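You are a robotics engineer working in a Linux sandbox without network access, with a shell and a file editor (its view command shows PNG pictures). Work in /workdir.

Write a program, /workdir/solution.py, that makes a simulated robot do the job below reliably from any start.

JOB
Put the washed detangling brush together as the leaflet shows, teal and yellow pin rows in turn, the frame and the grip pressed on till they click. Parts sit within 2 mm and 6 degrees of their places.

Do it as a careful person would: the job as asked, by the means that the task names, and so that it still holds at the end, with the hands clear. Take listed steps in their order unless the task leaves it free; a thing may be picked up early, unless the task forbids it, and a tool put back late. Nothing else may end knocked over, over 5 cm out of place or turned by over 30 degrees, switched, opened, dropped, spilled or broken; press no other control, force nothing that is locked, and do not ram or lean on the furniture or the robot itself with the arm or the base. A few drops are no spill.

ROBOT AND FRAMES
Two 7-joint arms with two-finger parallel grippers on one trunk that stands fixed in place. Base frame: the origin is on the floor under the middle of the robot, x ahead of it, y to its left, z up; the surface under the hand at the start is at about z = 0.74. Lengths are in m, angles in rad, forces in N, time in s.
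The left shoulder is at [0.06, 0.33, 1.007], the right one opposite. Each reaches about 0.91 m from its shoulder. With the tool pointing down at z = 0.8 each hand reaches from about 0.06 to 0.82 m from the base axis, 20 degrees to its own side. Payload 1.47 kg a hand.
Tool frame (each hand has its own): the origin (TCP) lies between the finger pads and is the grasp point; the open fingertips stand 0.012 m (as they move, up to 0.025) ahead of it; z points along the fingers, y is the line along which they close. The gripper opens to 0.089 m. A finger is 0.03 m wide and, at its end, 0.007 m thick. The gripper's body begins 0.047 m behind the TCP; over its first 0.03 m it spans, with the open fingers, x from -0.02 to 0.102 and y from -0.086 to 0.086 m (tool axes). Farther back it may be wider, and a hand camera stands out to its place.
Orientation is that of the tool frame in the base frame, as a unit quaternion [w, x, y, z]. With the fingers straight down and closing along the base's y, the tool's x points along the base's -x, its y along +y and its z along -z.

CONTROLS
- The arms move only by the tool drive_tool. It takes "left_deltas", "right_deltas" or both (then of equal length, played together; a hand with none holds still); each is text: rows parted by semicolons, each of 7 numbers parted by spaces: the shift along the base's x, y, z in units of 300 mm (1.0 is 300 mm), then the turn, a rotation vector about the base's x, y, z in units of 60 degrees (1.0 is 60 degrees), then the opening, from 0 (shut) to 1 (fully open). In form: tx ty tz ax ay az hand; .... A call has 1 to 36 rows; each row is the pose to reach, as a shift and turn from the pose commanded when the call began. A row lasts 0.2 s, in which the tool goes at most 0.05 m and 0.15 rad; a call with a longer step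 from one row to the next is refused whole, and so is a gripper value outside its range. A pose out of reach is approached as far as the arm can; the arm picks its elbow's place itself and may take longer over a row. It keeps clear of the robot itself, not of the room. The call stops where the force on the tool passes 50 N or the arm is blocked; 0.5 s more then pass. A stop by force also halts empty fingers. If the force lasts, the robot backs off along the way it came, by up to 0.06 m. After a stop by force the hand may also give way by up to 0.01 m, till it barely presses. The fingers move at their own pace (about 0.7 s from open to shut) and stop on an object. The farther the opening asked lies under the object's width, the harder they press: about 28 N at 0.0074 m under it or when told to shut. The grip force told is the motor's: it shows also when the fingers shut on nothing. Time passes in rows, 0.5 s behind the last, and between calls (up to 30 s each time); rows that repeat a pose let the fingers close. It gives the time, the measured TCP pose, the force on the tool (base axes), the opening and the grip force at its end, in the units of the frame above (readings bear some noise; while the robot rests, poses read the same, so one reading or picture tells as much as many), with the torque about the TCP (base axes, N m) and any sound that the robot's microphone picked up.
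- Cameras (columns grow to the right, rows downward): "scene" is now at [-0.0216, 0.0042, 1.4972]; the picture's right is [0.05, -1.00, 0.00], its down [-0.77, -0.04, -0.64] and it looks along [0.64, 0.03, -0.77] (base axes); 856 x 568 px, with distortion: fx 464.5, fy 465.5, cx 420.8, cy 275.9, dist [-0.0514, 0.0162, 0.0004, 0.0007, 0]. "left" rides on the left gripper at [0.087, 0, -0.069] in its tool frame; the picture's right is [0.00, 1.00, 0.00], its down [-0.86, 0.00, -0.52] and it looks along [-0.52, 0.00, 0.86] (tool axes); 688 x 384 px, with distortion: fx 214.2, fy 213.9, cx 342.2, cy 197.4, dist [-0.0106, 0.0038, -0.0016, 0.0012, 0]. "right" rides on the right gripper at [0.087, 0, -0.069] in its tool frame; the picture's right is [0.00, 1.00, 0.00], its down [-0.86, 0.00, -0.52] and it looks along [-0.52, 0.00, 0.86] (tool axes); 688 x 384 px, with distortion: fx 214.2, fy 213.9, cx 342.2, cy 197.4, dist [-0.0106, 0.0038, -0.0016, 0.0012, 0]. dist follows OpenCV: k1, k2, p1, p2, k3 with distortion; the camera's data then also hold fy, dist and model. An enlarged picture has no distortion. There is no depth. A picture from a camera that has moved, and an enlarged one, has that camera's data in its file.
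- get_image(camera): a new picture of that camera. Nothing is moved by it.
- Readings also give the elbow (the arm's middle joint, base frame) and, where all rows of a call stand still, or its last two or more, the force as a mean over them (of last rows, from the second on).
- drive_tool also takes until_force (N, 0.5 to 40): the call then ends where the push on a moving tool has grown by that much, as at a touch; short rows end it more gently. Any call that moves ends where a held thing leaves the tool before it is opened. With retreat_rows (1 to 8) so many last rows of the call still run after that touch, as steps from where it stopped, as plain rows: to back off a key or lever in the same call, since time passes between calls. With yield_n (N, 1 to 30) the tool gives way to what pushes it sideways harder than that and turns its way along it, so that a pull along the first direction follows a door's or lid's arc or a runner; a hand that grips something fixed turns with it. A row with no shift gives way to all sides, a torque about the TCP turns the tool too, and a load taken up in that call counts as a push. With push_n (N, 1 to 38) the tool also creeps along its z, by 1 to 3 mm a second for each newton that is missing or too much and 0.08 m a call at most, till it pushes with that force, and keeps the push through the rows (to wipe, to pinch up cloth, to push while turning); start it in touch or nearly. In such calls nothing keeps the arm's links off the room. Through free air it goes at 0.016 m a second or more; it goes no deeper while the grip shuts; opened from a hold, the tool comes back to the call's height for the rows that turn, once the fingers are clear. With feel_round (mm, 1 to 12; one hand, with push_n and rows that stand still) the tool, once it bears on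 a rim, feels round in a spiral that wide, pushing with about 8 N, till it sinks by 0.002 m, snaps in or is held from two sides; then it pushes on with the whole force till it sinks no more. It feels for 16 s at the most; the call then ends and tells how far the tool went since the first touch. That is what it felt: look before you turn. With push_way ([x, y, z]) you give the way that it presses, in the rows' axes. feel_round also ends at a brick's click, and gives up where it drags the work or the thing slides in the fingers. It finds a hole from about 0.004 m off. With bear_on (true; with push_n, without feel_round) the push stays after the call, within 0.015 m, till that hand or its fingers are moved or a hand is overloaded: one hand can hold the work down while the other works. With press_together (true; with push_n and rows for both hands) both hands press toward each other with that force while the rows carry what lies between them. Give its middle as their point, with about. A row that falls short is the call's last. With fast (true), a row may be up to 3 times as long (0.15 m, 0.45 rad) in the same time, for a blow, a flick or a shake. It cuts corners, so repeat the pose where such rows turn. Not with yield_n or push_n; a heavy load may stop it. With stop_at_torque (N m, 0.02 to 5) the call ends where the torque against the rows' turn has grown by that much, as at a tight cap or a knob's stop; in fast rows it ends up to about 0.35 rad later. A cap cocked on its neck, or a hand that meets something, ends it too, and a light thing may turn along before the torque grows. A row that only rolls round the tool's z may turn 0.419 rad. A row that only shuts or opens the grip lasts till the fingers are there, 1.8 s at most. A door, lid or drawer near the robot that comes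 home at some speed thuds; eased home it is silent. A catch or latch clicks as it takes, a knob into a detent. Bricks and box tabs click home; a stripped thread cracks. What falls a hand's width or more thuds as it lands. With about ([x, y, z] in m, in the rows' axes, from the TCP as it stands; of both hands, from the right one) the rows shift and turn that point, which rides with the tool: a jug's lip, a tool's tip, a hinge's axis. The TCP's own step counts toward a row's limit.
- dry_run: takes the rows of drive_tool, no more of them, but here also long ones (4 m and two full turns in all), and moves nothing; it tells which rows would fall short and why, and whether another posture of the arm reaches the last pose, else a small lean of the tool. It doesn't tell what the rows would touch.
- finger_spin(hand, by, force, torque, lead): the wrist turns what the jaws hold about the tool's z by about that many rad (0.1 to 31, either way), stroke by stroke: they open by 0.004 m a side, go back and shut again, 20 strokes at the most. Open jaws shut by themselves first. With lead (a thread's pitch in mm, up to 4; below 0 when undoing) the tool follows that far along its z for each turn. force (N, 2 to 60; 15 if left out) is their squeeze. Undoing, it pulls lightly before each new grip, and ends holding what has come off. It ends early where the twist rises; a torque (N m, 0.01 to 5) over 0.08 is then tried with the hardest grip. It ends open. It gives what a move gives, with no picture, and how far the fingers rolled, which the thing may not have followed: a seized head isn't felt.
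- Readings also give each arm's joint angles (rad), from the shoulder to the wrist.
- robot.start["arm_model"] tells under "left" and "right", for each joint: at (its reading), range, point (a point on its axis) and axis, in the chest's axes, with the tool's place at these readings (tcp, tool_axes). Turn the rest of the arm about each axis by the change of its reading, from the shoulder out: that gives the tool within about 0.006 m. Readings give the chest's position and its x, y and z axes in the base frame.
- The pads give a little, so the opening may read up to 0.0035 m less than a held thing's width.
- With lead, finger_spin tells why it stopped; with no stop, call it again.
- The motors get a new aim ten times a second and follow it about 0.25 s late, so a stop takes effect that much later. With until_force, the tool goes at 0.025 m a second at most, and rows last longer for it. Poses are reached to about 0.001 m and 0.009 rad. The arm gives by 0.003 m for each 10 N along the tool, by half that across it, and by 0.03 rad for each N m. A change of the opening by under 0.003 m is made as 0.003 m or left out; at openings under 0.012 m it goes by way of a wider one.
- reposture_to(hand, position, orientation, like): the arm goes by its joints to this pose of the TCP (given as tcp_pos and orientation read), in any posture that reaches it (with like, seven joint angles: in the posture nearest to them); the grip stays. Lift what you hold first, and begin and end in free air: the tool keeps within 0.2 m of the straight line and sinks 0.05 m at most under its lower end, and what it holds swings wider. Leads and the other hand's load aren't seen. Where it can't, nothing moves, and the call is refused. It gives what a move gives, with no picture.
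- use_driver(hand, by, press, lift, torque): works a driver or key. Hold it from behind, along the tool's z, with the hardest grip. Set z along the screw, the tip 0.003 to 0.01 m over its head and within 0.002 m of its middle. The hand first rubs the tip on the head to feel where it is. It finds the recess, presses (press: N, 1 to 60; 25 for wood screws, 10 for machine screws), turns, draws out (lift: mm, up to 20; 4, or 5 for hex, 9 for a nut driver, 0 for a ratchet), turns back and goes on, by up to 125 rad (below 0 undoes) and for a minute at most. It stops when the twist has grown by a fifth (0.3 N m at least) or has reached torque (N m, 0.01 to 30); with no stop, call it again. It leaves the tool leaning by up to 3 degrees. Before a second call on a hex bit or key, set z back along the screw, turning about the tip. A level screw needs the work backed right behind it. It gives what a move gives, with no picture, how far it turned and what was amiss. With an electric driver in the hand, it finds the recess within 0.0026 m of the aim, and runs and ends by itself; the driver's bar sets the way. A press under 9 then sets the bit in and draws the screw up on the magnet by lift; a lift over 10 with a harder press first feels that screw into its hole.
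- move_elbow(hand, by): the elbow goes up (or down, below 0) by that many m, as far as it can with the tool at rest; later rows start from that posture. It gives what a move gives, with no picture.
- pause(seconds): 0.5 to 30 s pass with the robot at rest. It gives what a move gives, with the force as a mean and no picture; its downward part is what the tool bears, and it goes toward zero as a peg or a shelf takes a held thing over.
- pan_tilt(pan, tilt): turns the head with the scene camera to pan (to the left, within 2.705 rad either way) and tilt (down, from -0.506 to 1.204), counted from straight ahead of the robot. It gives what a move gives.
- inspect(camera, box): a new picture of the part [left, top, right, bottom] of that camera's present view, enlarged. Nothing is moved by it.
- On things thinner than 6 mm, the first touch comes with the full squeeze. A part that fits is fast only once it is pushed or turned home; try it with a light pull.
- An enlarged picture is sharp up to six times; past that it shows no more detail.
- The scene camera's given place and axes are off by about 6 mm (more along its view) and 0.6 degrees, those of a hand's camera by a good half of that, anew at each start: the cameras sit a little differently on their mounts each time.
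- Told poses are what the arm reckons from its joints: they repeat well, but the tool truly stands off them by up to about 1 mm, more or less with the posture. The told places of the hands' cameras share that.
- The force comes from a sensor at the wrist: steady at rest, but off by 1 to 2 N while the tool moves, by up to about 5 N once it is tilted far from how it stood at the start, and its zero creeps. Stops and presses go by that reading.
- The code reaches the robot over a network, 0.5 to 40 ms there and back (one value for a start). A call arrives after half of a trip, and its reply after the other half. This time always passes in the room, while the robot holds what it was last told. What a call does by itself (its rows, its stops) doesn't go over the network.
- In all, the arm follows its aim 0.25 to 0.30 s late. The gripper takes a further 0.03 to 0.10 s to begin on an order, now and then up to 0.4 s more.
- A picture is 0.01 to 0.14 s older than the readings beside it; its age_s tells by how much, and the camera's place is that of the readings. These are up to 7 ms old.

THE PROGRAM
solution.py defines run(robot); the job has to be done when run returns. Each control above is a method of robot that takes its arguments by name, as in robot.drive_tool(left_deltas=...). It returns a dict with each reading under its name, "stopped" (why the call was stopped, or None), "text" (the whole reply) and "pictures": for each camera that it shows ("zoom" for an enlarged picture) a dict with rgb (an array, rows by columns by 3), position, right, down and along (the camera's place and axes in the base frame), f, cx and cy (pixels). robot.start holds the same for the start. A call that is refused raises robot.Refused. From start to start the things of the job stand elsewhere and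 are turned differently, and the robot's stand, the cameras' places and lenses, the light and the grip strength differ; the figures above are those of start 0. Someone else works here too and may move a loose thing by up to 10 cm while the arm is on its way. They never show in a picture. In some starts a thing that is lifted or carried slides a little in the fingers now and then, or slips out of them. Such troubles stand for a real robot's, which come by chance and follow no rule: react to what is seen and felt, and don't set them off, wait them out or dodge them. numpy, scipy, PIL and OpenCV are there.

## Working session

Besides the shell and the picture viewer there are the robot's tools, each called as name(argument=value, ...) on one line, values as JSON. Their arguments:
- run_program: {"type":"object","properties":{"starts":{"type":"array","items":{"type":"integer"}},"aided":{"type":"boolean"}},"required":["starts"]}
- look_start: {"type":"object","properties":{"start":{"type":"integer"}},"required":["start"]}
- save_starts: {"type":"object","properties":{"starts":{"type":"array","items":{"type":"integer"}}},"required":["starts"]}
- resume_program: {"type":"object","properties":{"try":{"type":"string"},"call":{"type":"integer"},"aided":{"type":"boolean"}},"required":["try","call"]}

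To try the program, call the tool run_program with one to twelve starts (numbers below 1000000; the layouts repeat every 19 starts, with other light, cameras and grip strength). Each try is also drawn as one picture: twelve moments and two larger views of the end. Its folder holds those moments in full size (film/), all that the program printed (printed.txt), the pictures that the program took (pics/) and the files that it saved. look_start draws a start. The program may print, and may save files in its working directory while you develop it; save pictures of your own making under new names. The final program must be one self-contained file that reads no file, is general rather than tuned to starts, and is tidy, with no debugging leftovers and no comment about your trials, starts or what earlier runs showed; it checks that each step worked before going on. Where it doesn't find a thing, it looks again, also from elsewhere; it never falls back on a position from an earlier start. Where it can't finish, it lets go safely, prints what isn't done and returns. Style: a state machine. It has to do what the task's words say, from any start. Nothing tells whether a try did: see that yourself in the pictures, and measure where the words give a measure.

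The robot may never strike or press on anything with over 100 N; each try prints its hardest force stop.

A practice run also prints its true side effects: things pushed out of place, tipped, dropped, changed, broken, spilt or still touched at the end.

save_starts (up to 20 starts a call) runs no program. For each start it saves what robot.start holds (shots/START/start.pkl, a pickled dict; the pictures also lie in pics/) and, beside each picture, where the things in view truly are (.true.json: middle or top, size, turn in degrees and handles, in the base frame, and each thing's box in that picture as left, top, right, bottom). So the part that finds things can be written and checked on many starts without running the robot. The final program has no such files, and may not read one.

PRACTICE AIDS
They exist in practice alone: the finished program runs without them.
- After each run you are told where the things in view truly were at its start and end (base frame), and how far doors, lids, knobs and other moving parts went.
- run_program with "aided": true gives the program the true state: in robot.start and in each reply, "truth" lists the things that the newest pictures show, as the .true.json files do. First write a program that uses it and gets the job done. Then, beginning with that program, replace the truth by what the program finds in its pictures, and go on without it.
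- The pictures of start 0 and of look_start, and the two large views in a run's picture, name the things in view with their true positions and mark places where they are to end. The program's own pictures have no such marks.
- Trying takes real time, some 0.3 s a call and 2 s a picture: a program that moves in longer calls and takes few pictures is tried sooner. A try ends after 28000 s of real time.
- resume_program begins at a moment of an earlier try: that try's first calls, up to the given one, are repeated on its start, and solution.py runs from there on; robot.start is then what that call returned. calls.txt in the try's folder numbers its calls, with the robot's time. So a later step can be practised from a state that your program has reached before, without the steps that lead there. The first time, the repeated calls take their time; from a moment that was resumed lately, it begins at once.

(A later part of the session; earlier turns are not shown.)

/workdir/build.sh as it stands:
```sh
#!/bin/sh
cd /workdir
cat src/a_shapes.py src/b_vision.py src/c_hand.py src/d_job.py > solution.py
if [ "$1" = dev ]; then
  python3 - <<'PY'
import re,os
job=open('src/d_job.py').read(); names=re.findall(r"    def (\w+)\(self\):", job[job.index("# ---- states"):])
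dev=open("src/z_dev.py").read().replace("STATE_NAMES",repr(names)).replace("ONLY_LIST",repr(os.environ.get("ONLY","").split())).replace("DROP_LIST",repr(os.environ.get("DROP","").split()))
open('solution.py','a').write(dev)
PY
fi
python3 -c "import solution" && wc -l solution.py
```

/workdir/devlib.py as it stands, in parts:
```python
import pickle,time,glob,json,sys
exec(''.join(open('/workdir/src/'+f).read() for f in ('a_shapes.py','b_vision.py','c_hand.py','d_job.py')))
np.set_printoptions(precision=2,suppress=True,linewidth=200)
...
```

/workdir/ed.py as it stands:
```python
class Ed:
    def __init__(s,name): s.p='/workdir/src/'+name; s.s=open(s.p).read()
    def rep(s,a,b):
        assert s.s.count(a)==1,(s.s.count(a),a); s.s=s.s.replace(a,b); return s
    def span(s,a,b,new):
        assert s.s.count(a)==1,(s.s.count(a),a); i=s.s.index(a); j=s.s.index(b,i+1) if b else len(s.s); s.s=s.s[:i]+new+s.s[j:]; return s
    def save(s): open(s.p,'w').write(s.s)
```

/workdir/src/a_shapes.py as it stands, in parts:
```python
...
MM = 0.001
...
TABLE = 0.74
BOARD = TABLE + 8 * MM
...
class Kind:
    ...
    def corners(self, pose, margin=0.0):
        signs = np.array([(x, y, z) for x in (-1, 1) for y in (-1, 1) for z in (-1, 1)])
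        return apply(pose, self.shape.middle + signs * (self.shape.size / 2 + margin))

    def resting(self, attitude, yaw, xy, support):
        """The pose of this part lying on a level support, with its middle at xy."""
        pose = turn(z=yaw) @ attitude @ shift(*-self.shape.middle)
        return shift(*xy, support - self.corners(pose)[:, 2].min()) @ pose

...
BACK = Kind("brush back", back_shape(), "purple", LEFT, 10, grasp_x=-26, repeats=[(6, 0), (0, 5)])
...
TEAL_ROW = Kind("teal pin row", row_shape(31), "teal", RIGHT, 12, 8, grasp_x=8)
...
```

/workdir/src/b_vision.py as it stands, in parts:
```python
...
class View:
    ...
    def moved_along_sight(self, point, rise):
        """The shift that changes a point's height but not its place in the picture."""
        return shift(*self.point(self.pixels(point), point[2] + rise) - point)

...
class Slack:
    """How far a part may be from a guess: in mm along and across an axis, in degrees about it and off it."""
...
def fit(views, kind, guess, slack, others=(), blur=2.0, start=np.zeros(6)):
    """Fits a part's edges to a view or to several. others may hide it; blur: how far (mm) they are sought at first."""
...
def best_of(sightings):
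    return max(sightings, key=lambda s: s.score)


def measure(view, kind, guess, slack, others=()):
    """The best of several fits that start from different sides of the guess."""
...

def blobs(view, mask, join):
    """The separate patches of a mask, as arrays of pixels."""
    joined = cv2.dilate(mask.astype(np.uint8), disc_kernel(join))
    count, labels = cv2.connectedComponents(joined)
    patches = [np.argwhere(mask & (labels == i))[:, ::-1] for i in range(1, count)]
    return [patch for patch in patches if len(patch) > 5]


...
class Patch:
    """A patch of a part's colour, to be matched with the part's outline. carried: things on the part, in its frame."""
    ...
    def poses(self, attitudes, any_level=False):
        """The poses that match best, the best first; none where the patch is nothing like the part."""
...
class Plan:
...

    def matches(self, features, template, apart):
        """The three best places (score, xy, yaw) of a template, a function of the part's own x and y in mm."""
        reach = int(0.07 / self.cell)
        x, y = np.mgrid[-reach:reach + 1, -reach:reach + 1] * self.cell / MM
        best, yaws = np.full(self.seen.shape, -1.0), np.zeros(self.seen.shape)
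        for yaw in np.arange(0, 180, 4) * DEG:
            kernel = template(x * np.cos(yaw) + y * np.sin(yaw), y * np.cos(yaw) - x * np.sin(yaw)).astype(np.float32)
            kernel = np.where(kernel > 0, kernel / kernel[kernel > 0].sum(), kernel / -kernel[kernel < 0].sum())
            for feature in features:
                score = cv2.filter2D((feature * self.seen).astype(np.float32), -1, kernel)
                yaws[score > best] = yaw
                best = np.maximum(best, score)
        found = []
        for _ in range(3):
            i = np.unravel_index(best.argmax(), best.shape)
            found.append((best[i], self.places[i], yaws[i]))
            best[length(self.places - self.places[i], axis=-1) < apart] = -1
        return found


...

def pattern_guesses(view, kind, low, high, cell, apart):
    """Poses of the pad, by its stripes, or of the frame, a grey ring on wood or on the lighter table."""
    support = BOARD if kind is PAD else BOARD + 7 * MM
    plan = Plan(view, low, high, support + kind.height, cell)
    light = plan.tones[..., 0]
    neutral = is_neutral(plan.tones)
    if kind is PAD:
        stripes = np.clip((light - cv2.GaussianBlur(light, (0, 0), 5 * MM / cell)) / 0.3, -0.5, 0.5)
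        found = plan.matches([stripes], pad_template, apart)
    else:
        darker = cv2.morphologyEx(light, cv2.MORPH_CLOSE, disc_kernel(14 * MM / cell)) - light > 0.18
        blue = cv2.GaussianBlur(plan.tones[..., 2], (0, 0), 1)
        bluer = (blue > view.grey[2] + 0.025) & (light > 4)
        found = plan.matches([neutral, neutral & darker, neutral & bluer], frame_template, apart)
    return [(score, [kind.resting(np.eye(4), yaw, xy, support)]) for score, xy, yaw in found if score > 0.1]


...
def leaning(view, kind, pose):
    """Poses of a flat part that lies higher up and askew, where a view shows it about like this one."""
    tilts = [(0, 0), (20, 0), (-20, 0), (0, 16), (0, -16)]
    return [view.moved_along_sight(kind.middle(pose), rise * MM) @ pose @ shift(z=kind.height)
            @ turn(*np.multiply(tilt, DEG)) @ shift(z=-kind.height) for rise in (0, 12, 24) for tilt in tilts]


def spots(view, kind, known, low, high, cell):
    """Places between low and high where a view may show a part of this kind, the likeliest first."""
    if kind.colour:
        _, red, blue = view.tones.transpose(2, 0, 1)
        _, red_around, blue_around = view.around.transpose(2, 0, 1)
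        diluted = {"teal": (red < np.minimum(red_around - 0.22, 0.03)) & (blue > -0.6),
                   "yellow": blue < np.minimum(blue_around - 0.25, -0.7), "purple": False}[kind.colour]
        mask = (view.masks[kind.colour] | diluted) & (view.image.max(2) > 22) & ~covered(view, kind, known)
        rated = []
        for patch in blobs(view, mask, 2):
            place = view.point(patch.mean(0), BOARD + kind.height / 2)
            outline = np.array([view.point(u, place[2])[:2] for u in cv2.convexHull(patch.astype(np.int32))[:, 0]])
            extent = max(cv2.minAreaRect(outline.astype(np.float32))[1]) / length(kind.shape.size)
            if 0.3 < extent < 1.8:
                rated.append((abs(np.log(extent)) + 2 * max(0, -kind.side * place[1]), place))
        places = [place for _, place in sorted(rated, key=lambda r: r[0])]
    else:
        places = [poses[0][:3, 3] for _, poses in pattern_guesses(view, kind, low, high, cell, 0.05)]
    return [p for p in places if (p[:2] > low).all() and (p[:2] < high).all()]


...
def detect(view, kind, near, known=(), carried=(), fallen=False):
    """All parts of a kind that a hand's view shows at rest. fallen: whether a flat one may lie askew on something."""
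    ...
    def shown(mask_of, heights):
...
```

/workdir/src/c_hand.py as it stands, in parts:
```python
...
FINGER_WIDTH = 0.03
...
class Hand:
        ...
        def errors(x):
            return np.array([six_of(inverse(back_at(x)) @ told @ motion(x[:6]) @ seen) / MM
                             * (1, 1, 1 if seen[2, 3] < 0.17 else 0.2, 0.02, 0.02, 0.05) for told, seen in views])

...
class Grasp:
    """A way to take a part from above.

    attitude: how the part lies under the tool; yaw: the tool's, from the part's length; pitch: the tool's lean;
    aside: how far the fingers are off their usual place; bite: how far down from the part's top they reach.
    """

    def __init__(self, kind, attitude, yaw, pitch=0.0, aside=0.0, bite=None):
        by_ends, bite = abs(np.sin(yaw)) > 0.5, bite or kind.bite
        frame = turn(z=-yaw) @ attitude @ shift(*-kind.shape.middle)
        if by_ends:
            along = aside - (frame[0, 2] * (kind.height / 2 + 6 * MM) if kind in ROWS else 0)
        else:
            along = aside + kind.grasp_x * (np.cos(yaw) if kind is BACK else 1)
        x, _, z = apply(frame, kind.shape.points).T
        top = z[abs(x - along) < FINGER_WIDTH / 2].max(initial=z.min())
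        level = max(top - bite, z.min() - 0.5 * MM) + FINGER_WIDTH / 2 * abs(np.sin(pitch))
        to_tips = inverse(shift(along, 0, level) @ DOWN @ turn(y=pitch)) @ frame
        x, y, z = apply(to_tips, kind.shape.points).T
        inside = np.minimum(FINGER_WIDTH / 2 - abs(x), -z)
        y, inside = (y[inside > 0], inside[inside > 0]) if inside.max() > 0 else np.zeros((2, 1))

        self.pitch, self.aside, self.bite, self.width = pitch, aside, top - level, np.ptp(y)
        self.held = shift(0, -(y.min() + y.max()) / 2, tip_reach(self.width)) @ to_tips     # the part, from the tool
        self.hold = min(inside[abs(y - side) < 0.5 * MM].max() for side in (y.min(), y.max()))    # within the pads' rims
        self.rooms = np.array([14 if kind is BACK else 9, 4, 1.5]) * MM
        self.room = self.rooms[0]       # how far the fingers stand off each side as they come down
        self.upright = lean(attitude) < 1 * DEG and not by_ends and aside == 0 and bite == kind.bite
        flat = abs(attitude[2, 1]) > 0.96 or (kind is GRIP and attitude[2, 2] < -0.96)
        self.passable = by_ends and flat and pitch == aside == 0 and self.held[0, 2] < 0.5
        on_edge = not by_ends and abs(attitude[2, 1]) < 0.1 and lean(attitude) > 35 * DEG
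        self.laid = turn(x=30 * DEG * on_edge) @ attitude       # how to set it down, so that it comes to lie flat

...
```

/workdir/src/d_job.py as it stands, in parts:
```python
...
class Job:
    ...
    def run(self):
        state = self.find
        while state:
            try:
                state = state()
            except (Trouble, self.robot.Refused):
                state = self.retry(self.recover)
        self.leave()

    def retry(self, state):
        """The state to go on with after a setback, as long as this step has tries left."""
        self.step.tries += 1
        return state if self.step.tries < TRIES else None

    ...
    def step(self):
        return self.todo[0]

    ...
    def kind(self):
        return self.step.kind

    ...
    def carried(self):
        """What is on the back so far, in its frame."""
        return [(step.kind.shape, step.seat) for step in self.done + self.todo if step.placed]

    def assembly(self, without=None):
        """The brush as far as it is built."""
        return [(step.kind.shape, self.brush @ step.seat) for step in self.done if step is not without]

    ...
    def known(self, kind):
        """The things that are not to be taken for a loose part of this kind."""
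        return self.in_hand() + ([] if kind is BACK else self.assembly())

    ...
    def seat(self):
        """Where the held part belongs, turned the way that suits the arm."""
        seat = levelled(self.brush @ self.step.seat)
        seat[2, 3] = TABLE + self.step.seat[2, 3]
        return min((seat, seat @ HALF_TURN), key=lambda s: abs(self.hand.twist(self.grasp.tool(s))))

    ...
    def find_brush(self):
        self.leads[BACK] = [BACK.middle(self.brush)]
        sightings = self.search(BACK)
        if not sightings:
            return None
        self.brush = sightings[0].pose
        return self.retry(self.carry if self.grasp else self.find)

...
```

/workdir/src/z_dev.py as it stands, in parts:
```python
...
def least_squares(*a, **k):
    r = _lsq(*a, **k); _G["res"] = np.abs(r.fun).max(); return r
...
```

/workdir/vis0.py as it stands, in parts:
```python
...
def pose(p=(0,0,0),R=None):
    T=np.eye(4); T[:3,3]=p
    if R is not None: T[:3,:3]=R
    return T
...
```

View /workdir/pics/a.png

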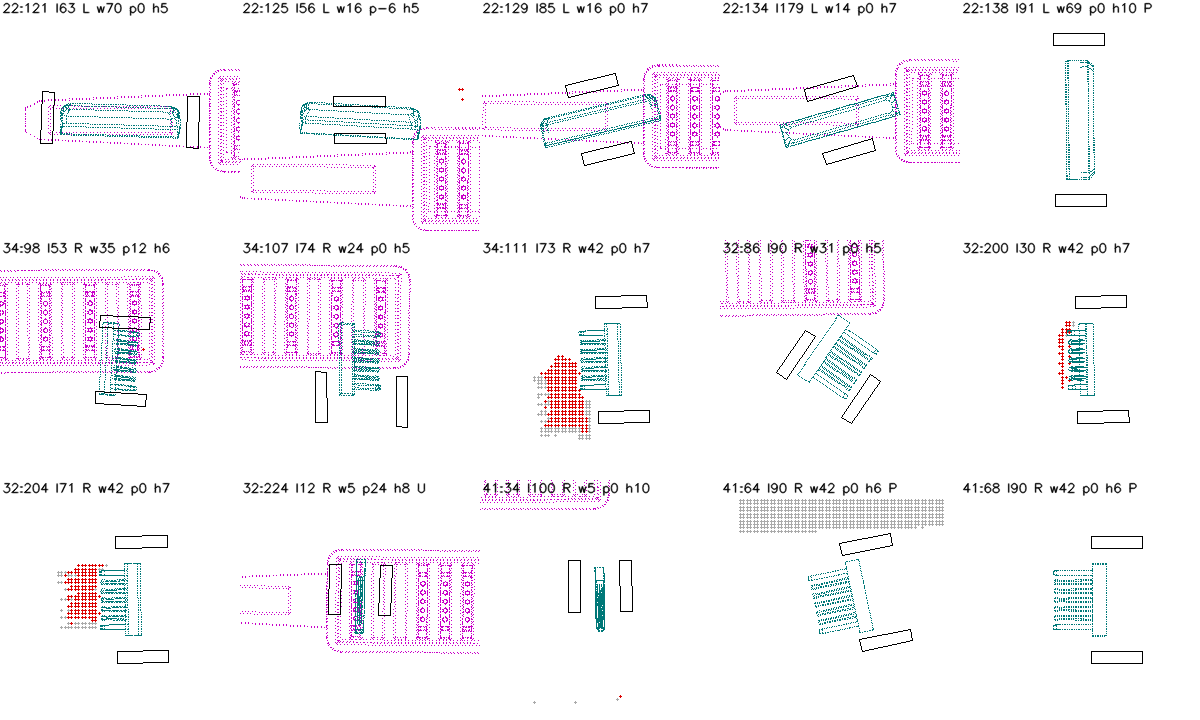

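```bash
cd /workdir && python3 - <<'E'
from ed import Ed
e=Ed('d_job.py')
e.rep("""        self.brush = sightings[0].pose
        return self.retry(self.carry if self.grasp else self.find)""","""        pose, view = sightings[0].pose, sightings[0].views[0]
        self.brush = view.moved_along_sight(pose[:3, 3], TABLE - pose[2, 3]) @ pose
        return self.retry(self.carry if self.grasp else self.find)""")
e.save()
E
awk 'length>120{print FILENAME":"FNR": "$0}' src/[a-d]*.py; python3 -m pyflakes --version 2>/dev/null; python3 -m pycodestyle --version 2>/dev/null
```

```text
src/b_vision.py:435:     found = [Patch(view, kind, pixels, blocked, carried) for pixels in blobs(view, view.masks[kind.colour] & ~blocked, join)]
src/b_vision.py:445:         guesses = [poses for _, poses in pattern_guesses(view, kind, near[:2] - 0.12, near[:2] + 0.12, 1.25 * MM, 0.008)]
src/b_vision.py:454:             rough = best_of(fit(view, kind, pose, Slack(6, 6, 8, 8), others, 3.0) for pose in leaning(view, kind, poses[0]))
src/b_vision.py:535:     return np.vstack([board, shown(edges, BOARD + 7 * MM), shown(rows, np.arange(TABLE + 3 * MM, BOARD + 0.031, 3 * MM))])
src/c_hand.py:197:             x = least_squares(lambda x: np.r_[errors(x).ravel(), x[:6] * 30], start, loss="soft_l1", f_scale=0.5, x_scale=0.01).x
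src/c_hand.py:230:         self.hold = min(inside[abs(y - side) < 0.5 * MM].max() for side in (y.min(), y.max()))    # within the pads' rims
src/c_hand.py:256:         return y[(height > margin) & (abs(x) < FINGER_WIDTH / 2 + 1 * MM) & (abs(y) > self.width / 2) & (abs(y) < outer)]
src/d_job.py:96:         missing = [step.words + " (no click heard)" for step in self.done if step.loose] + [step.words for step in self.todo]
src/d_job.py:212:         sightings = detect(view, kind, middle, self.known(kind), self.carried() if kind is BACK else (), self.step.tries > 0)
src/d_job.py:234:         """Whether a view shows a step's part in its seat. Rows stand too close to tell by edges, so their colour counts."""
src/d_job.py:236:         others = self.assembly(without=step) + [(self.kind.shape, self.brush @ self.step.seat)] * (step is not self.step)
src/d_job.py:389:         sighting = measure(view, kind, self.part, Slack(0.3, 1, 1, 0.3) if self.exact else Slack(1.5, 2, 2, 1.5), self.assembly())
src/d_job.py:394:             self.part = view.moved_along_sight(self.part[:3, 3], TABLE - kind.corners(self.part)[:, 2].min()) @ self.part
```

```bash
cd /workdir && python3 - <<'E'
from ed import Ed
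e=Ed('b_vision.py')
e.rep("""    found = [Patch(view, kind, pixels, blocked, carried) for pixels in blobs(view, view.masks[kind.colour] & ~blocked, join)]
""","""    found = [Patch(view, kind, pixels, blocked, carried) for pixels in blobs(view.masks[kind.colour] & ~blocked, join)]
""")
e.rep("def blobs(view, mask, join):","def blobs(mask, join):").rep("blobs(view, mask, 2)","blobs(mask, 2)")
e.rep("""        guesses = [poses for _, poses in pattern_guesses(view, kind, near[:2] - 0.12, near[:2] + 0.12, 1.25 * MM, 0.008)]
""","""        guesses = [[pose] for pose in pattern_guesses(view, kind, near[:2] - 0.12, near[:2] + 0.12, 1.25 * MM, 8 * MM)]
""")
e.rep("return [(score, [kind.resting(np.eye(4), yaw, xy, support)]) for score, xy, yaw in found if score > 0.1]","return [kind.resting(np.eye(4), yaw, xy, support) for score, xy, yaw in found if score > 0.1]")
e.rep("places = [poses[0][:3, 3] for _, poses in pattern_guesses(view, kind, low, high, cell, 0.05)]","places = [pose[:3, 3] for pose in pattern_guesses(view, kind, low, high, cell, 0.05)]")
e.rep("def matches(self, features, template, apart):","def matches(self, features, template, spacing):").rep("axis=-1) < apart] = -1","axis=-1) < spacing] = -1")
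e.rep("def pattern_guesses(view, kind, low, high, cell, apart):","def pattern_guesses(view, kind, low, high, cell, spacing):").rep("pad_template, apart)","pad_template, spacing)").rep("frame_template, apart)","frame_template, spacing)")
e.rep("""            rough = best_of(fit(view, kind, pose, Slack(6, 6, 8, 8), others, 3.0) for pose in leaning(view, kind, poses[0]))
""","""            tilted = leaning(view, kind, poses[0])
            rough = best_of(fit(view, kind, pose, Slack(6, 6, 8, 8), others, 3.0) for pose in tilted)
""")
e.rep("""    return np.vstack([board, shown(edges, BOARD + 7 * MM), shown(rows, np.arange(TABLE + 3 * MM, BOARD + 0.031, 3 * MM))])
""","""    heights = np.arange(TABLE + 3 * MM, BOARD + TEAL_ROW.height, 3 * MM)
    return np.vstack([board, shown(edges, BOARD + 7 * MM), shown(rows, heights)])
""")
e.save()
e=Ed('c_hand.py')
e.rep("""            x = least_squares(lambda x: np.r_[errors(x).ravel(), x[:6] * 30], start, loss="soft_l1", f_scale=0.5, x_scale=0.01).x
""","""            x = least_squares(lambda x: np.r_[errors(x).ravel(), x[:6] * 30], start,
                              loss="soft_l1", f_scale=0.5, x_scale=0.01).x
""")
e.rep("""for side in (y.min(), y.max()))    # within the pads' rims""","""for side in (y.min(), y.max()))""")
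e.rep("""    aside: how far the fingers are off their usual place; bite: how far down from the part's top they reach.
""","""    aside: how far the fingers are off their usual place; bite: how far down from the part's top they reach.
    From these follow held, the part's pose as seen from the tool; hold, how far inside the pads' rims it is gripped;
    upright, whether it can go into its place like this; passable, whether the other hand can take it over.
""")
e.rep("@ to_tips     # the part, from the tool","@ to_tips")
e.rep("""        return y[(height > margin) & (abs(x) < FINGER_WIDTH / 2 + 1 * MM) & (abs(y) > self.width / 2) & (abs(y) < outer)]
""","""        swept = (abs(x) < FINGER_WIDTH / 2 + 1 * MM) & (abs(y) > self.width / 2) & (abs(y) < outer)
        return y[swept & (height > margin)]
""")
e.save()
e=Ed('d_job.py')
e.rep("""        missing = [step.words + " (no click heard)" for step in self.done if step.loose] + [step.words for step in self.todo]
""","""        missing = [step.words + " (no click heard)" for step in self.done if step.loose]
        missing += [step.words for step in self.todo]
""")
e.rep("""        sightings = detect(view, kind, middle, self.known(kind), self.carried() if kind is BACK else (), self.step.tries > 0)
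""","""        carried = self.carried() if kind is BACK else ()
        sightings = detect(view, kind, middle, self.known(kind), carried, fallen=self.step.tries > 0)
""")
e.rep('''        """Whether a view shows a step's part in its seat. Rows stand too close to tell by edges, so their colour counts."""''','''        """Whether a view shows a step's part in its seat. Rows stand too close for edges to tell, so colour counts."""''')
e.rep("""        others = self.assembly(without=step) + [(self.kind.shape, self.brush @ self.step.seat)] * (step is not self.step)
""","""        others = self.assembly(without=step)
        if step is not self.step:
            others.append((self.kind.shape, self.brush @ self.step.seat))
""")
e.rep("""        sighting = measure(view, kind, self.part, Slack(0.3, 1, 1, 0.3) if self.exact else Slack(1.5, 2, 2, 1.5), self.assembly())
""","""        slack = Slack(0.3, 1, 1, 0.3) if self.exact else Slack(1.5, 2, 2, 1.5)
        sighting = measure(view, kind, self.part, slack, self.assembly())
""")
e.rep("""            self.part = view.moved_along_sight(self.part[:3, 3], TABLE - kind.corners(self.part)[:, 2].min()) @ self.part
""","""            lowest = kind.corners(self.part)[:, 2].min()
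            self.part = view.moved_along_sight(self.part[:3, 3], TABLE - lowest) @ self.part
""")
e.rep("""            except (Trouble, self.robot.Refused):
                state = self.retry(self.recover)""","""            except (Trouble, self.robot.Refused, ValueError, cv2.error):
                state = self.retry(self.recover)""")
e.save()
E
awk 'length>120{print FILENAME":"FNR": "$0}' src/[a-d]*.py; grep -n "pattern_guesses\|blobs(" t*.py | head -3; ./build.sh dev
```

```text
1897 solution.py
```

run_program(starts=[43,44,45,46,48,49], aided=true)

```text
start 43: the program ran to its end; ended at 572 s after 381 calls; force stops 0; side effects: none; picture: runs/029_start43/film.png
truly, at the start (base frame, m): brush back middle [0.641, 0.156, 0.748], turned -74.0 degrees; slotted pad middle [0.557, 0.509, 0.753], turned -103.0 degrees; long pin row middle [0.573, -0.048, 0.763], turned -88.0 degrees; short pin row middle [0.673, -0.044, 0.76], turned -88.0 degrees; long pin row middle [0.575, -0.103, 0.763], turned -88.0 degrees; short pin row middle [0.675, -0.099, 0.76], turned -88.0 degrees; long pin row middle [0.576, -0.158, 0.763], turned -88.0 degrees; short pin row middle [0.676, -0.154, 0.76], turned -88.0 degrees; long pin row middle [0.578, -0.213, 0.763], turned -88.0 degrees; grey frame middle [0.663, 0.407, 0.759], turned -95.0 degrees; handle grip middle [0.743, 0.436, 0.755], turned -149.0 degrees; parts board middle [0.666, -0.135, 0.747], turned -88.0 degrees; parts board middle [0.656, 0.438, 0.747], turned -95.0 degrees
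truly, at the end (base frame, m): brush back middle [0.459, 0.056, 0.747], turned 88.0 degrees; slotted pad middle [0.457, 0.003, 0.753], turned 88.0 degrees; long pin row middle [0.459, 0.042, 0.766], turned -92.0 degrees; short pin row middle [0.458, 0.029, 0.763], turned -92.0 degrees; long pin row middle [0.457, 0.016, 0.766], turned -92.0 degrees; short pin row middle [0.457, -0.023, 0.763], turned -92.0 degrees; long pin row middle [0.456, -0.01, 0.766], turned -92.0 degrees; short pin row middle [0.457, 0.003, 0.763], turned -92.0 degrees; long pin row middle [0.456, -0.036, 0.766], turned -92.0 degrees; grey frame middle [0.457, 0.003, 0.76], turned 88.0 degrees; handle grip middle [0.461, 0.116, 0.756], turned 88.0 degrees; parts board middle [0.656, 0.438, 0.747], turned -95.0 degrees

start 44: the program ran to its end; ended at 587 s after 389 calls; force stops 0; side effects: none; picture: runs/029_start44/film.png
truly, at the start (base frame, m): brush back middle [0.642, 0.12, 0.748], turned -24.0 degrees; slotted pad middle [0.514, 0.35, 0.753], turned 61.0 degrees; long pin row middle [0.563, -0.081, 0.763], turned -94.0 degrees; short pin row middle [0.663, -0.087, 0.76], turned -94.0 degrees; long pin row middle [0.56, -0.136, 0.763], turned -94.0 degrees; short pin row middle [0.66, -0.142, 0.76], turned -94.0 degrees; long pin row middle [0.557, -0.191, 0.763], turned -94.0 degrees; short pin row middle [0.656, -0.197, 0.76], turned -94.0 degrees; long pin row middle [0.553, -0.246, 0.763], turned -94.0 degrees; grey frame middle [0.646, 0.387, 0.759], turned -76.0 degrees; handle grip middle [0.629, 0.285, 0.755], turned 37.0 degrees; parts board middle [0.648, -0.176, 0.747], turned -94.0 degrees; parts board middle [0.63, 0.414, 0.747],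 turned -76.0 degrees
truly, at the end (base frame, m): brush back middle [0.432, 0.059, 0.747], turned 89.0 degrees; slotted pad middle [0.431, 0.005, 0.753], turned -91.0 degrees; long pin row middle [0.431, 0.018, 0.766], turned -91.0 degrees; short pin row middle [0.431, -0.021, 0.763], turned -91.0 degrees; long pin row middle [0.431, -0.007, 0.766], turned -91.0 degrees; short pin row middle [0.431, 0.006, 0.763], turned -91.0 degrees; long pin row middle [0.43, -0.034, 0.766], turned -91.0 degrees; short pin row middle [0.431, 0.031, 0.763], turned -91.0 degrees; long pin row middle [0.432, 0.044, 0.766], turned -91.0 degrees; grey frame middle [0.431, 0.006, 0.76], turned -91.0 degrees; handle grip middle [0.432, 0.119, 0.756], turned 89.0 degrees; parts board middle [0.629, 0.413, 0.747], turned -77.0 degrees; parts board middle [0.648, -0.177, 0.747], turned -93.0 degrees

start 45: the program ran to its end; ended at 624 s after 411 calls; force stops 0; side effects: none; picture: runs/029_start45/film.png
truly, at the start (base frame, m): brush back middle [0.631, 0.075, 0.748], turned 51.0 degrees; slotted pad middle [0.449, 0.297, 0.752], turned 23.0 degrees; long pin row middle [0.512, -0.103, 0.763], turned -94.0 degrees; short pin row middle [0.612, -0.111, 0.76], turned -94.0 degrees; long pin row middle [0.508, -0.158, 0.763], turned -94.0 degrees; short pin row middle [0.607, -0.166, 0.76], turned -94.0 degrees; long pin row middle [0.503, -0.213, 0.763], turned -94.0 degrees; short pin row middle [0.603, -0.22, 0.76], turned -94.0 degrees; long pin row middle [0.499, -0.268, 0.763], turned -94.0 degrees; grey frame middle [0.625, 0.319, 0.759], turned -92.0 degrees; handle grip middle [0.738, 0.35, 0.755], turned 120.0 degrees; parts board middle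 [0.616, 0.349, 0.747], turned -92.0 degrees; parts board middle [0.595, -0.2, 0.747], turned -94.0 degrees
truly, at the end (base frame, m): brush back middle [0.42, 0.091, 0.747], turned 90.0 degrees; slotted pad middle [0.42, 0.037, 0.753], turned -91.0 degrees; long pin row middle [0.42, 0.076, 0.766], turned -91.0 degrees; short pin row middle [0.42, 0.011, 0.763], turned -91.0 degrees; long pin row middle [0.42, 0.05, 0.766], turned -91.0 degrees; short pin row middle [0.42, 0.037, 0.763], turned -91.0 degrees; long pin row middle [0.42, 0.024, 0.766], turned -91.0 degrees; short pin row middle [0.42, 0.063, 0.763], turned -91.0 degrees; long pin row middle [0.419, -0.001, 0.766], turned -91.0 degrees; grey frame middle [0.42, 0.037, 0.76], turned 89.0 degrees; handle grip middle [0.421, 0.15, 0.756], turned 90.0 degrees; parts board middle [0.616, 0.349, 0.747], turned -92.0 degrees; parts board middle [0.595, -0.2, 0.747], turned -94.0 degrees

start 46: the program ran to its end; ended at 541 s after 366 calls; force stops 0; side effects: none; picture: runs/029_start46/film.png
truly, at the start (base frame, m): brush back middle [0.564, 0.164, 0.748], turned -138.0 degrees; slotted pad middle [0.477, 0.375, 0.753], turned -164.0 degrees; long pin row middle [0.507, -0.023, 0.763], turned -90.0 degrees; short pin row middle [0.607, -0.024, 0.76], turned -90.0 degrees; long pin row middle [0.507, -0.078, 0.763], turned -90.0 degrees; short pin row middle [0.607, -0.079, 0.76], turned -90.0 degrees; long pin row middle [0.506, -0.133, 0.763], turned -90.0 degrees; short pin row middle [0.606, -0.134, 0.76], turned -90.0 degrees; long pin row middle [0.506, -0.188, 0.763], turned -90.0 degrees; grey frame middle [0.603, 0.462, 0.759], turned -82.0 degrees; handle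 grip middle [0.652, 0.524, 0.755], turned -96.0 degrees; parts board middle [0.597, -0.114, 0.747], turned -90.0 degrees; parts board middle [0.589, 0.491, 0.747], turned -82.0 degrees
truly, at the end (base frame, m): brush back middle [0.389, 0.059, 0.747], turned 88.0 degrees; slotted pad middle [0.386, 0.005, 0.753], turned 88.0 degrees; long pin row middle [0.388, 0.044, 0.766], turned -92.0 degrees; short pin row middle [0.388, 0.031, 0.763], turned -93.0 degrees; long pin row middle [0.387, 0.019, 0.766], turned -92.0 degrees; short pin row middle [0.387, 0.006, 0.763], turned -92.0 degrees; long pin row middle [0.386, -0.007, 0.766], turned -92.0 degrees; short pin row middle [0.386, -0.02, 0.763], turned -92.0 degrees; long pin row middle [0.385, -0.034, 0.766], turned -92.0 degrees; grey frame middle [0.387, 0.005, 0.76], turned 88.0 degrees; handle grip middle [0.391, 0.118, 0.756], turned 88.0 degrees; parts board middle [0.589, 0.491, 0.747], turned -82.0 degrees

start 48: the program ran to its end; ended at 609 s after 397 calls; force stops 0; side effects: none; picture: runs/029_start48/film.png
truly, at the start (base frame, m): brush back middle [0.693, 0.233, 0.748], turned 107.0 degrees; slotted pad middle [0.506, 0.579, 0.753], turned -41.0 degrees; long pin row middle [0.544, 0.042, 0.763], turned -100.0 degrees; short pin row middle [0.643, 0.025, 0.76], turned -100.0 degrees; long pin row middle [0.535, -0.012, 0.763], turned -100.0 degrees; short pin row middle [0.633, -0.029, 0.76], turned -100.0 degrees; long pin row middle [0.525, -0.066, 0.763], turned -100.0 degrees; short pin row middle [0.623, -0.084, 0.76], turned -100.0 degrees; long pin row middle [0.515, -0.12, 0.763], turned -100.0 degrees; grey frame middle [0.649, 0.529, 0.759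], turned -102.0 degrees; handle grip middle [0.748, 0.546, 0.755], turned 55.0 degrees; parts board middle [0.617, -0.062, 0.747], turned -100.0 degrees; parts board middle [0.645, 0.56, 0.747], turned -102.0 degrees
truly, at the end (base frame, m): brush back middle [0.408, 0.061, 0.747], turned 90.0 degrees; slotted pad middle [0.408, 0.008, 0.753], turned -90.0 degrees; long pin row middle [0.408, -0.005, 0.766], turned -90.0 degrees; short pin row middle [0.408, 0.034, 0.763], turned -90.0 degrees; long pin row middle [0.408, -0.031, 0.766], turned -90.0 degrees; short pin row middle [0.408, 0.008, 0.763], turned -90.0 degrees; long pin row middle [0.408, 0.021, 0.766], turned -90.0 degrees; short pin row middle [0.408, -0.018, 0.763], turned -90.0 degrees; long pin row middle [0.408, 0.047, 0.766], turned -90.0 degrees; grey frame middle [0.408, 0.008, 0.76], turned 90.0 degrees; handle grip middle [0.408, 0.121, 0.756], turned 90.0 degrees; parts board middle [0.645, 0.56, 0.747], turned -102.0 degrees

start 49: the program ran to its end; ended at 627 s after 401 calls; force stops 0; side effects: none; picture: runs/029_start49/film.png
truly, at the start (base frame, m): brush back middle [0.608, 0.159, 0.748], turned -104.0 degrees; slotted pad middle [0.463, 0.392, 0.753], turned -89.0 degrees; long pin row middle [0.524, -0.026, 0.763], turned -91.0 degrees; short pin row middle [0.624, -0.028, 0.76], turned -91.0 degrees; long pin row middle [0.523, -0.081, 0.763], turned -91.0 degrees; short pin row middle [0.623, -0.083, 0.76], turned -91.0 degrees; long pin row middle [0.522, -0.136, 0.763], turned -91.0 degrees; short pin row middle [0.622, -0.138, 0.76], turned -91.0 degrees; long pin row middle [0.521, -0.191, 0.763], turned -91.0 degrees; grey frame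 middle [0.606, 0.424, 0.759], turned -92.0 degrees; handle grip middle [0.703, 0.457, 0.755], turned 98.0 degrees; parts board middle [0.597, 0.455, 0.747], turned -92.0 degrees; parts board middle [0.612, -0.118, 0.747], turned -91.0 degrees; leaflet middle [0.891, 0.134, 0.873], turned -89.0 degrees
truly, at the end (base frame, m): brush back middle [0.42, 0.055, 0.747], turned 89.0 degrees; slotted pad middle [0.419, 0.002, 0.753], turned 89.0 degrees; long pin row middle [0.419, -0.037, 0.766], turned -91.0 degrees; short pin row middle [0.419, -0.024, 0.763], turned -91.0 degrees; long pin row middle [0.419, -0.011, 0.766], turned -91.0 degrees; short pin row middle [0.419, 0.002, 0.763], turned -91.0 degrees; long pin row middle [0.419, 0.015, 0.766], turned -90.0 degrees; short pin row middle [0.42, 0.028, 0.763], turned -91.0 degrees; long pin row middle [0.42, 0.041, 0.766], turned -91.0 degrees; grey frame middle [0.42, 0.002, 0.76], turned 89.0 degrees; handle grip middle [0.421, 0.115, 0.756], turned 89.0 degrees; parts board middle [0.597, 0.455, 0.747], turned -92.0 degrees
```

```bash
cd /workdir && mkdir -p bak/029 && cp src/* bak/029/ && python3 seq.py 029; grep -h "!! [A-Z]" runs/029*/log.txt | sort | uniq -c | head; grep -c Traceback runs/029*/log.txt; grep -h "heard" runs/029*/log.txt | sort | uniq -c | cut -c1-150
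```

```text
== 029_start43 t 566 snaps 2 END todo []  ELBOW (-0.432
  br L1 p w60 p w60 lay cal
== 029_start44 t 581 snaps 2 END todo []  ELBOW (-0.54,
  te7 L147 ex0 p w5 al in ck
== 029_start45 t 618 snaps 2 END todo []  ELBOW (-0.455
  ye6 L237 p w5 al SLIP LG ex0 p w5 al in ck
  fr L281 p w60 al SLIP LG p w60 al in ck ck
== 029_start46 t 535 snaps 2 END todo []  ELBOW (-0.432

== 029_start48 t 603 snaps 2 END todo []  ELBOW (-0.432
  gr L301 p w69 lay ex90 p w69 HO al in ck ck
== 029_start49 t 621 snaps 2 END todo []  ELBOW (-0.456
  fr L269 p w60 al in WD al in ck ck
  gr L312 p w69 lay ex89 p w69 HO al in ck ck
      1       !! Trouble stopped in row 20 (left hand): the held thing left the tool; the commanded pose is now the measured one
      1       !! Trouble stopped in row 5 (right hand): the held thing left the tool; the commanded pose is now the measured one
runs/029_start43/log.txt:0
runs/029_start44/log.txt:0
runs/029_start45/log.txt:0
runs/029_start46/log.txt:0
runs/029_start48/log.txt:0
runs/029_start49/log.txt:0
     12       >> heard: snap
```

View /workdir/runs/029_start48/film.png

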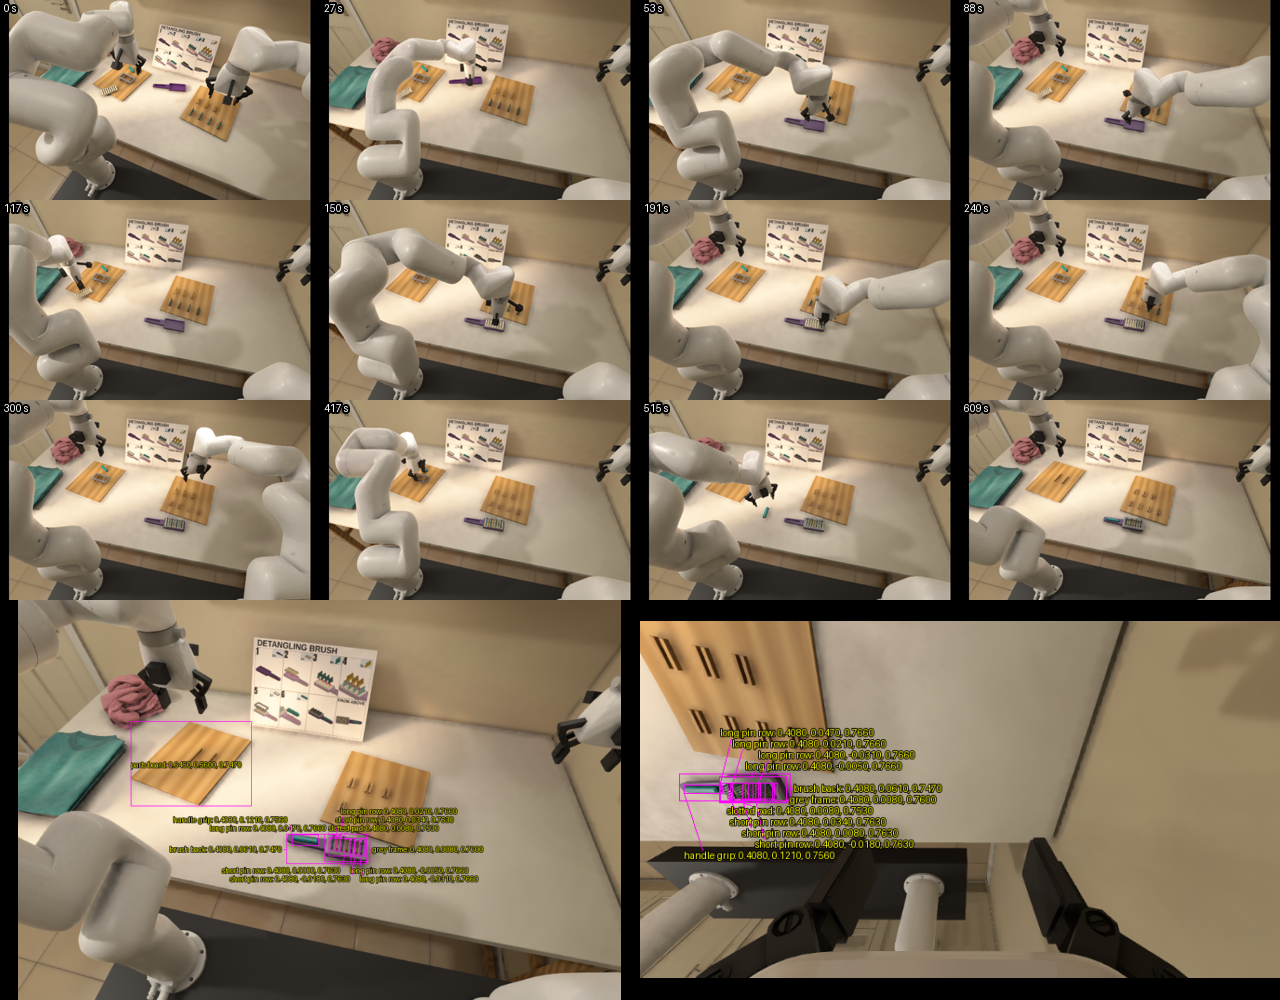

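```bash
cd /workdir && sed -n 269,311p runs/029_start49/log.txt | grep -v "CARRY\|NEXT" | cut -c1-118; grep -h "feel.*8N" runs/02[89]*/log.txt | awk '{print $NF}' | cut -d. -f1 | sort | uniq -c | tr '\n' ' '; grep -h "feel.*8N.*gap \(59\|60\)" runs/02[89]*/log.txt | sed 's/.*short//' | tr '\n' ' '
```

```text
  398 c271 FIND [frame pressed on] try 0 right gap 88.3
      v69 detect frame [606.8 424.7 759.5] y88.2 l0.6 s0.91 c0.96 err [0.8 0.7 0.5] tilt 0
  410 c280 PICK [frame pressed on] try 0 left gap 88.8
      grasp left upright w60 room 9.0 pitch 0 held [ 0.   0.  22.8] awk 0.0 way 0 hold 7.0
      v70 detect frame [607.  425.1 759.7] y88.0 l0.2 s0.88 c0.99 err [1.  1.1 0.7] tilt 0
      grasp left upright w60 room 9.0 pitch 0 held [ 0.   0.  22.8] awk 0.0 way 0 hold 7.0
      feel left 6N -> False short [-0.4 -0.  -0.5] gap 77.6
      v71 measure frame [606.8 425.  760. ] y88.0 l0.3 s0.83 c0.97 err [0.8 1.  1. ] tilt 0
      feel left 6N -> False short [ 0.3  0.2 -0.2] gap 77.6
  430 c288 ALIGN [frame pressed on] try 0 left gap 60.0
      feel left 7N -> False short [ 0.5  0.  -0.6] gap 60.0
      v72 measure frame [415.2  -0.9 796.8] y-90.3 l0.2 s0.86 c0.98 err [1.2 0.1 0.8] tilt 0
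      v72 measure frame [415.2  -0.9 796.8] y-90.3 l0.2 s0.86 c0.98 err [1.2 0.1 0.8] tilt 0
      v72 measure brush back [415.8  52.4 747.8] y90.0 l0.3 s0.61 c0.91 err [ 0.8 -0.6 -0.2] tilt 0
      feel left 7N -> False short [-0.3  0.3 -0.2] gap 60.0
      v73 measure frame [415.4  -0.8 768.4] y-90.4 l0.1 s0.80 c0.92 err [1.4 0.2 0.4] tilt 0
      v73 measure frame [415.4  -0.7 768.3] y-90.4 l0.2 s0.80 c0.92 err [1.4 0.3 0.3] tilt 0
      v73 measure brush back [415.6  59.6 746.3] y90.0 l0.9 s0.69 c1.00 err [ 0.6  6.6 -1.7] tilt 0
  443 c296 INSERT [frame pressed on] try 0 left gap 60.0
      feel left 8N -> True short [ 0.7 -0.6  6.7] gap 60.0
  448 c298 WITHDRAW [frame pressed on] try 0 left gap 60.0
  449 c299 ALIGN [frame pressed on] try 1 left gap 60.0
      feel left 7N -> False short [-0.5 -0.3 -0.2] gap 60.0
      v74 measure frame [414.9   5.8 797.2] y-90.3 l0.0 s0.81 c0.97 err [ 0.9 -0.2  1.2] tilt 0
      v74 measure frame [414.9   5.8 797.2] y-90.3 l0.0 s0.81 c0.97 err [ 0.9 -0.2  1.2] tilt 0
      v74 measure brush back [415.5  53.6 748.1] y90.2 l0.4 s0.77 c0.98 err [ 0.5 -0.4  0.1] tilt 0
      feel left 7N -> False short [ 0.3 -0.9 -0.7] gap 60.0
      v75 measure frame [416.6  -0.8 767.9] y-89.8 l0.6 s0.84 c0.92 err [0.6 0.2 0.9] tilt 1
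      v75 measure frame [416.6  -0.8 767.9] y-89.8 l0.6 s0.84 c0.92 err [0.6 0.2 0.9] tilt 1
      v75 measure brush back [415.7  53.9 747.7] y90.3 l0.2 s0.68 c0.95 err [ 0.7 -0.1 -0.3] tilt 0
  456 c305 INSERT [frame pressed on] try 1 left gap 60.0
      feel left 8N -> True short [ 0.3 -1.2  4. ] gap 60.0
  463 c309 CHECK [frame pressed on] try 1 left gap 72.3
      v76 measure brush back [415.5  53.4 746.8] y90.1 l0.1 s0.61 c0.78 err [ 0.5  0.4 -1.2] tilt 0
      v76 measure frame [416.8  -1.  761.8] y90.2 l0.7 s0.84 c0.97 err [ 1.8 -0.   0.8] tilt 0
  467 c313 PRESS [frame pressed on] try 1 left gap 88.8
      >> heard: snap
  482 c320 CHECK [frame pressed on] try 1 left gap 46.1
      v77 measure brush back [417.8  51.1 746.5] y90.2 l0.1 s0.52 c0.67 err [-0.2  0.1 -1.5] tilt 0
      v77 measure frame [419.   -3.3 760.5] y90.3 l0.7 s0.84 c0.97 err [ 1.  -0.3  0.5] tilt 0
  486 c324 PRESS [frame pressed on] try 1 left gap 88.8
     12 13      84 4      12 48      13 60  [0.2 0.2 3.6] gap 60.0  [ 0.8 -0.5  3.3] gap 60.0  [ 0.4 -0.2  3.9] gap 60.1  [ 0.6 -0.7  3.6] gap 60.0  [ 0.8 -0.9  3.8] gap 60.1  [ 0.2 -0.5  3.9] gap 60.0  [ 0.7 -0.9  2.9] gap 60.1  [ 0.5 -0.7  3.1] gap 60.1  [ 0.7 -0.3  3.7] gap 60.0  [ 0.1 -0.2  4. ] gap 60.1  [0.2 0.2 3.6] gap 60.1  [ 0.7 -0.6  6.7] gap 60.0  [ 0.3 -1.2  4. ] gap 60.0 
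```

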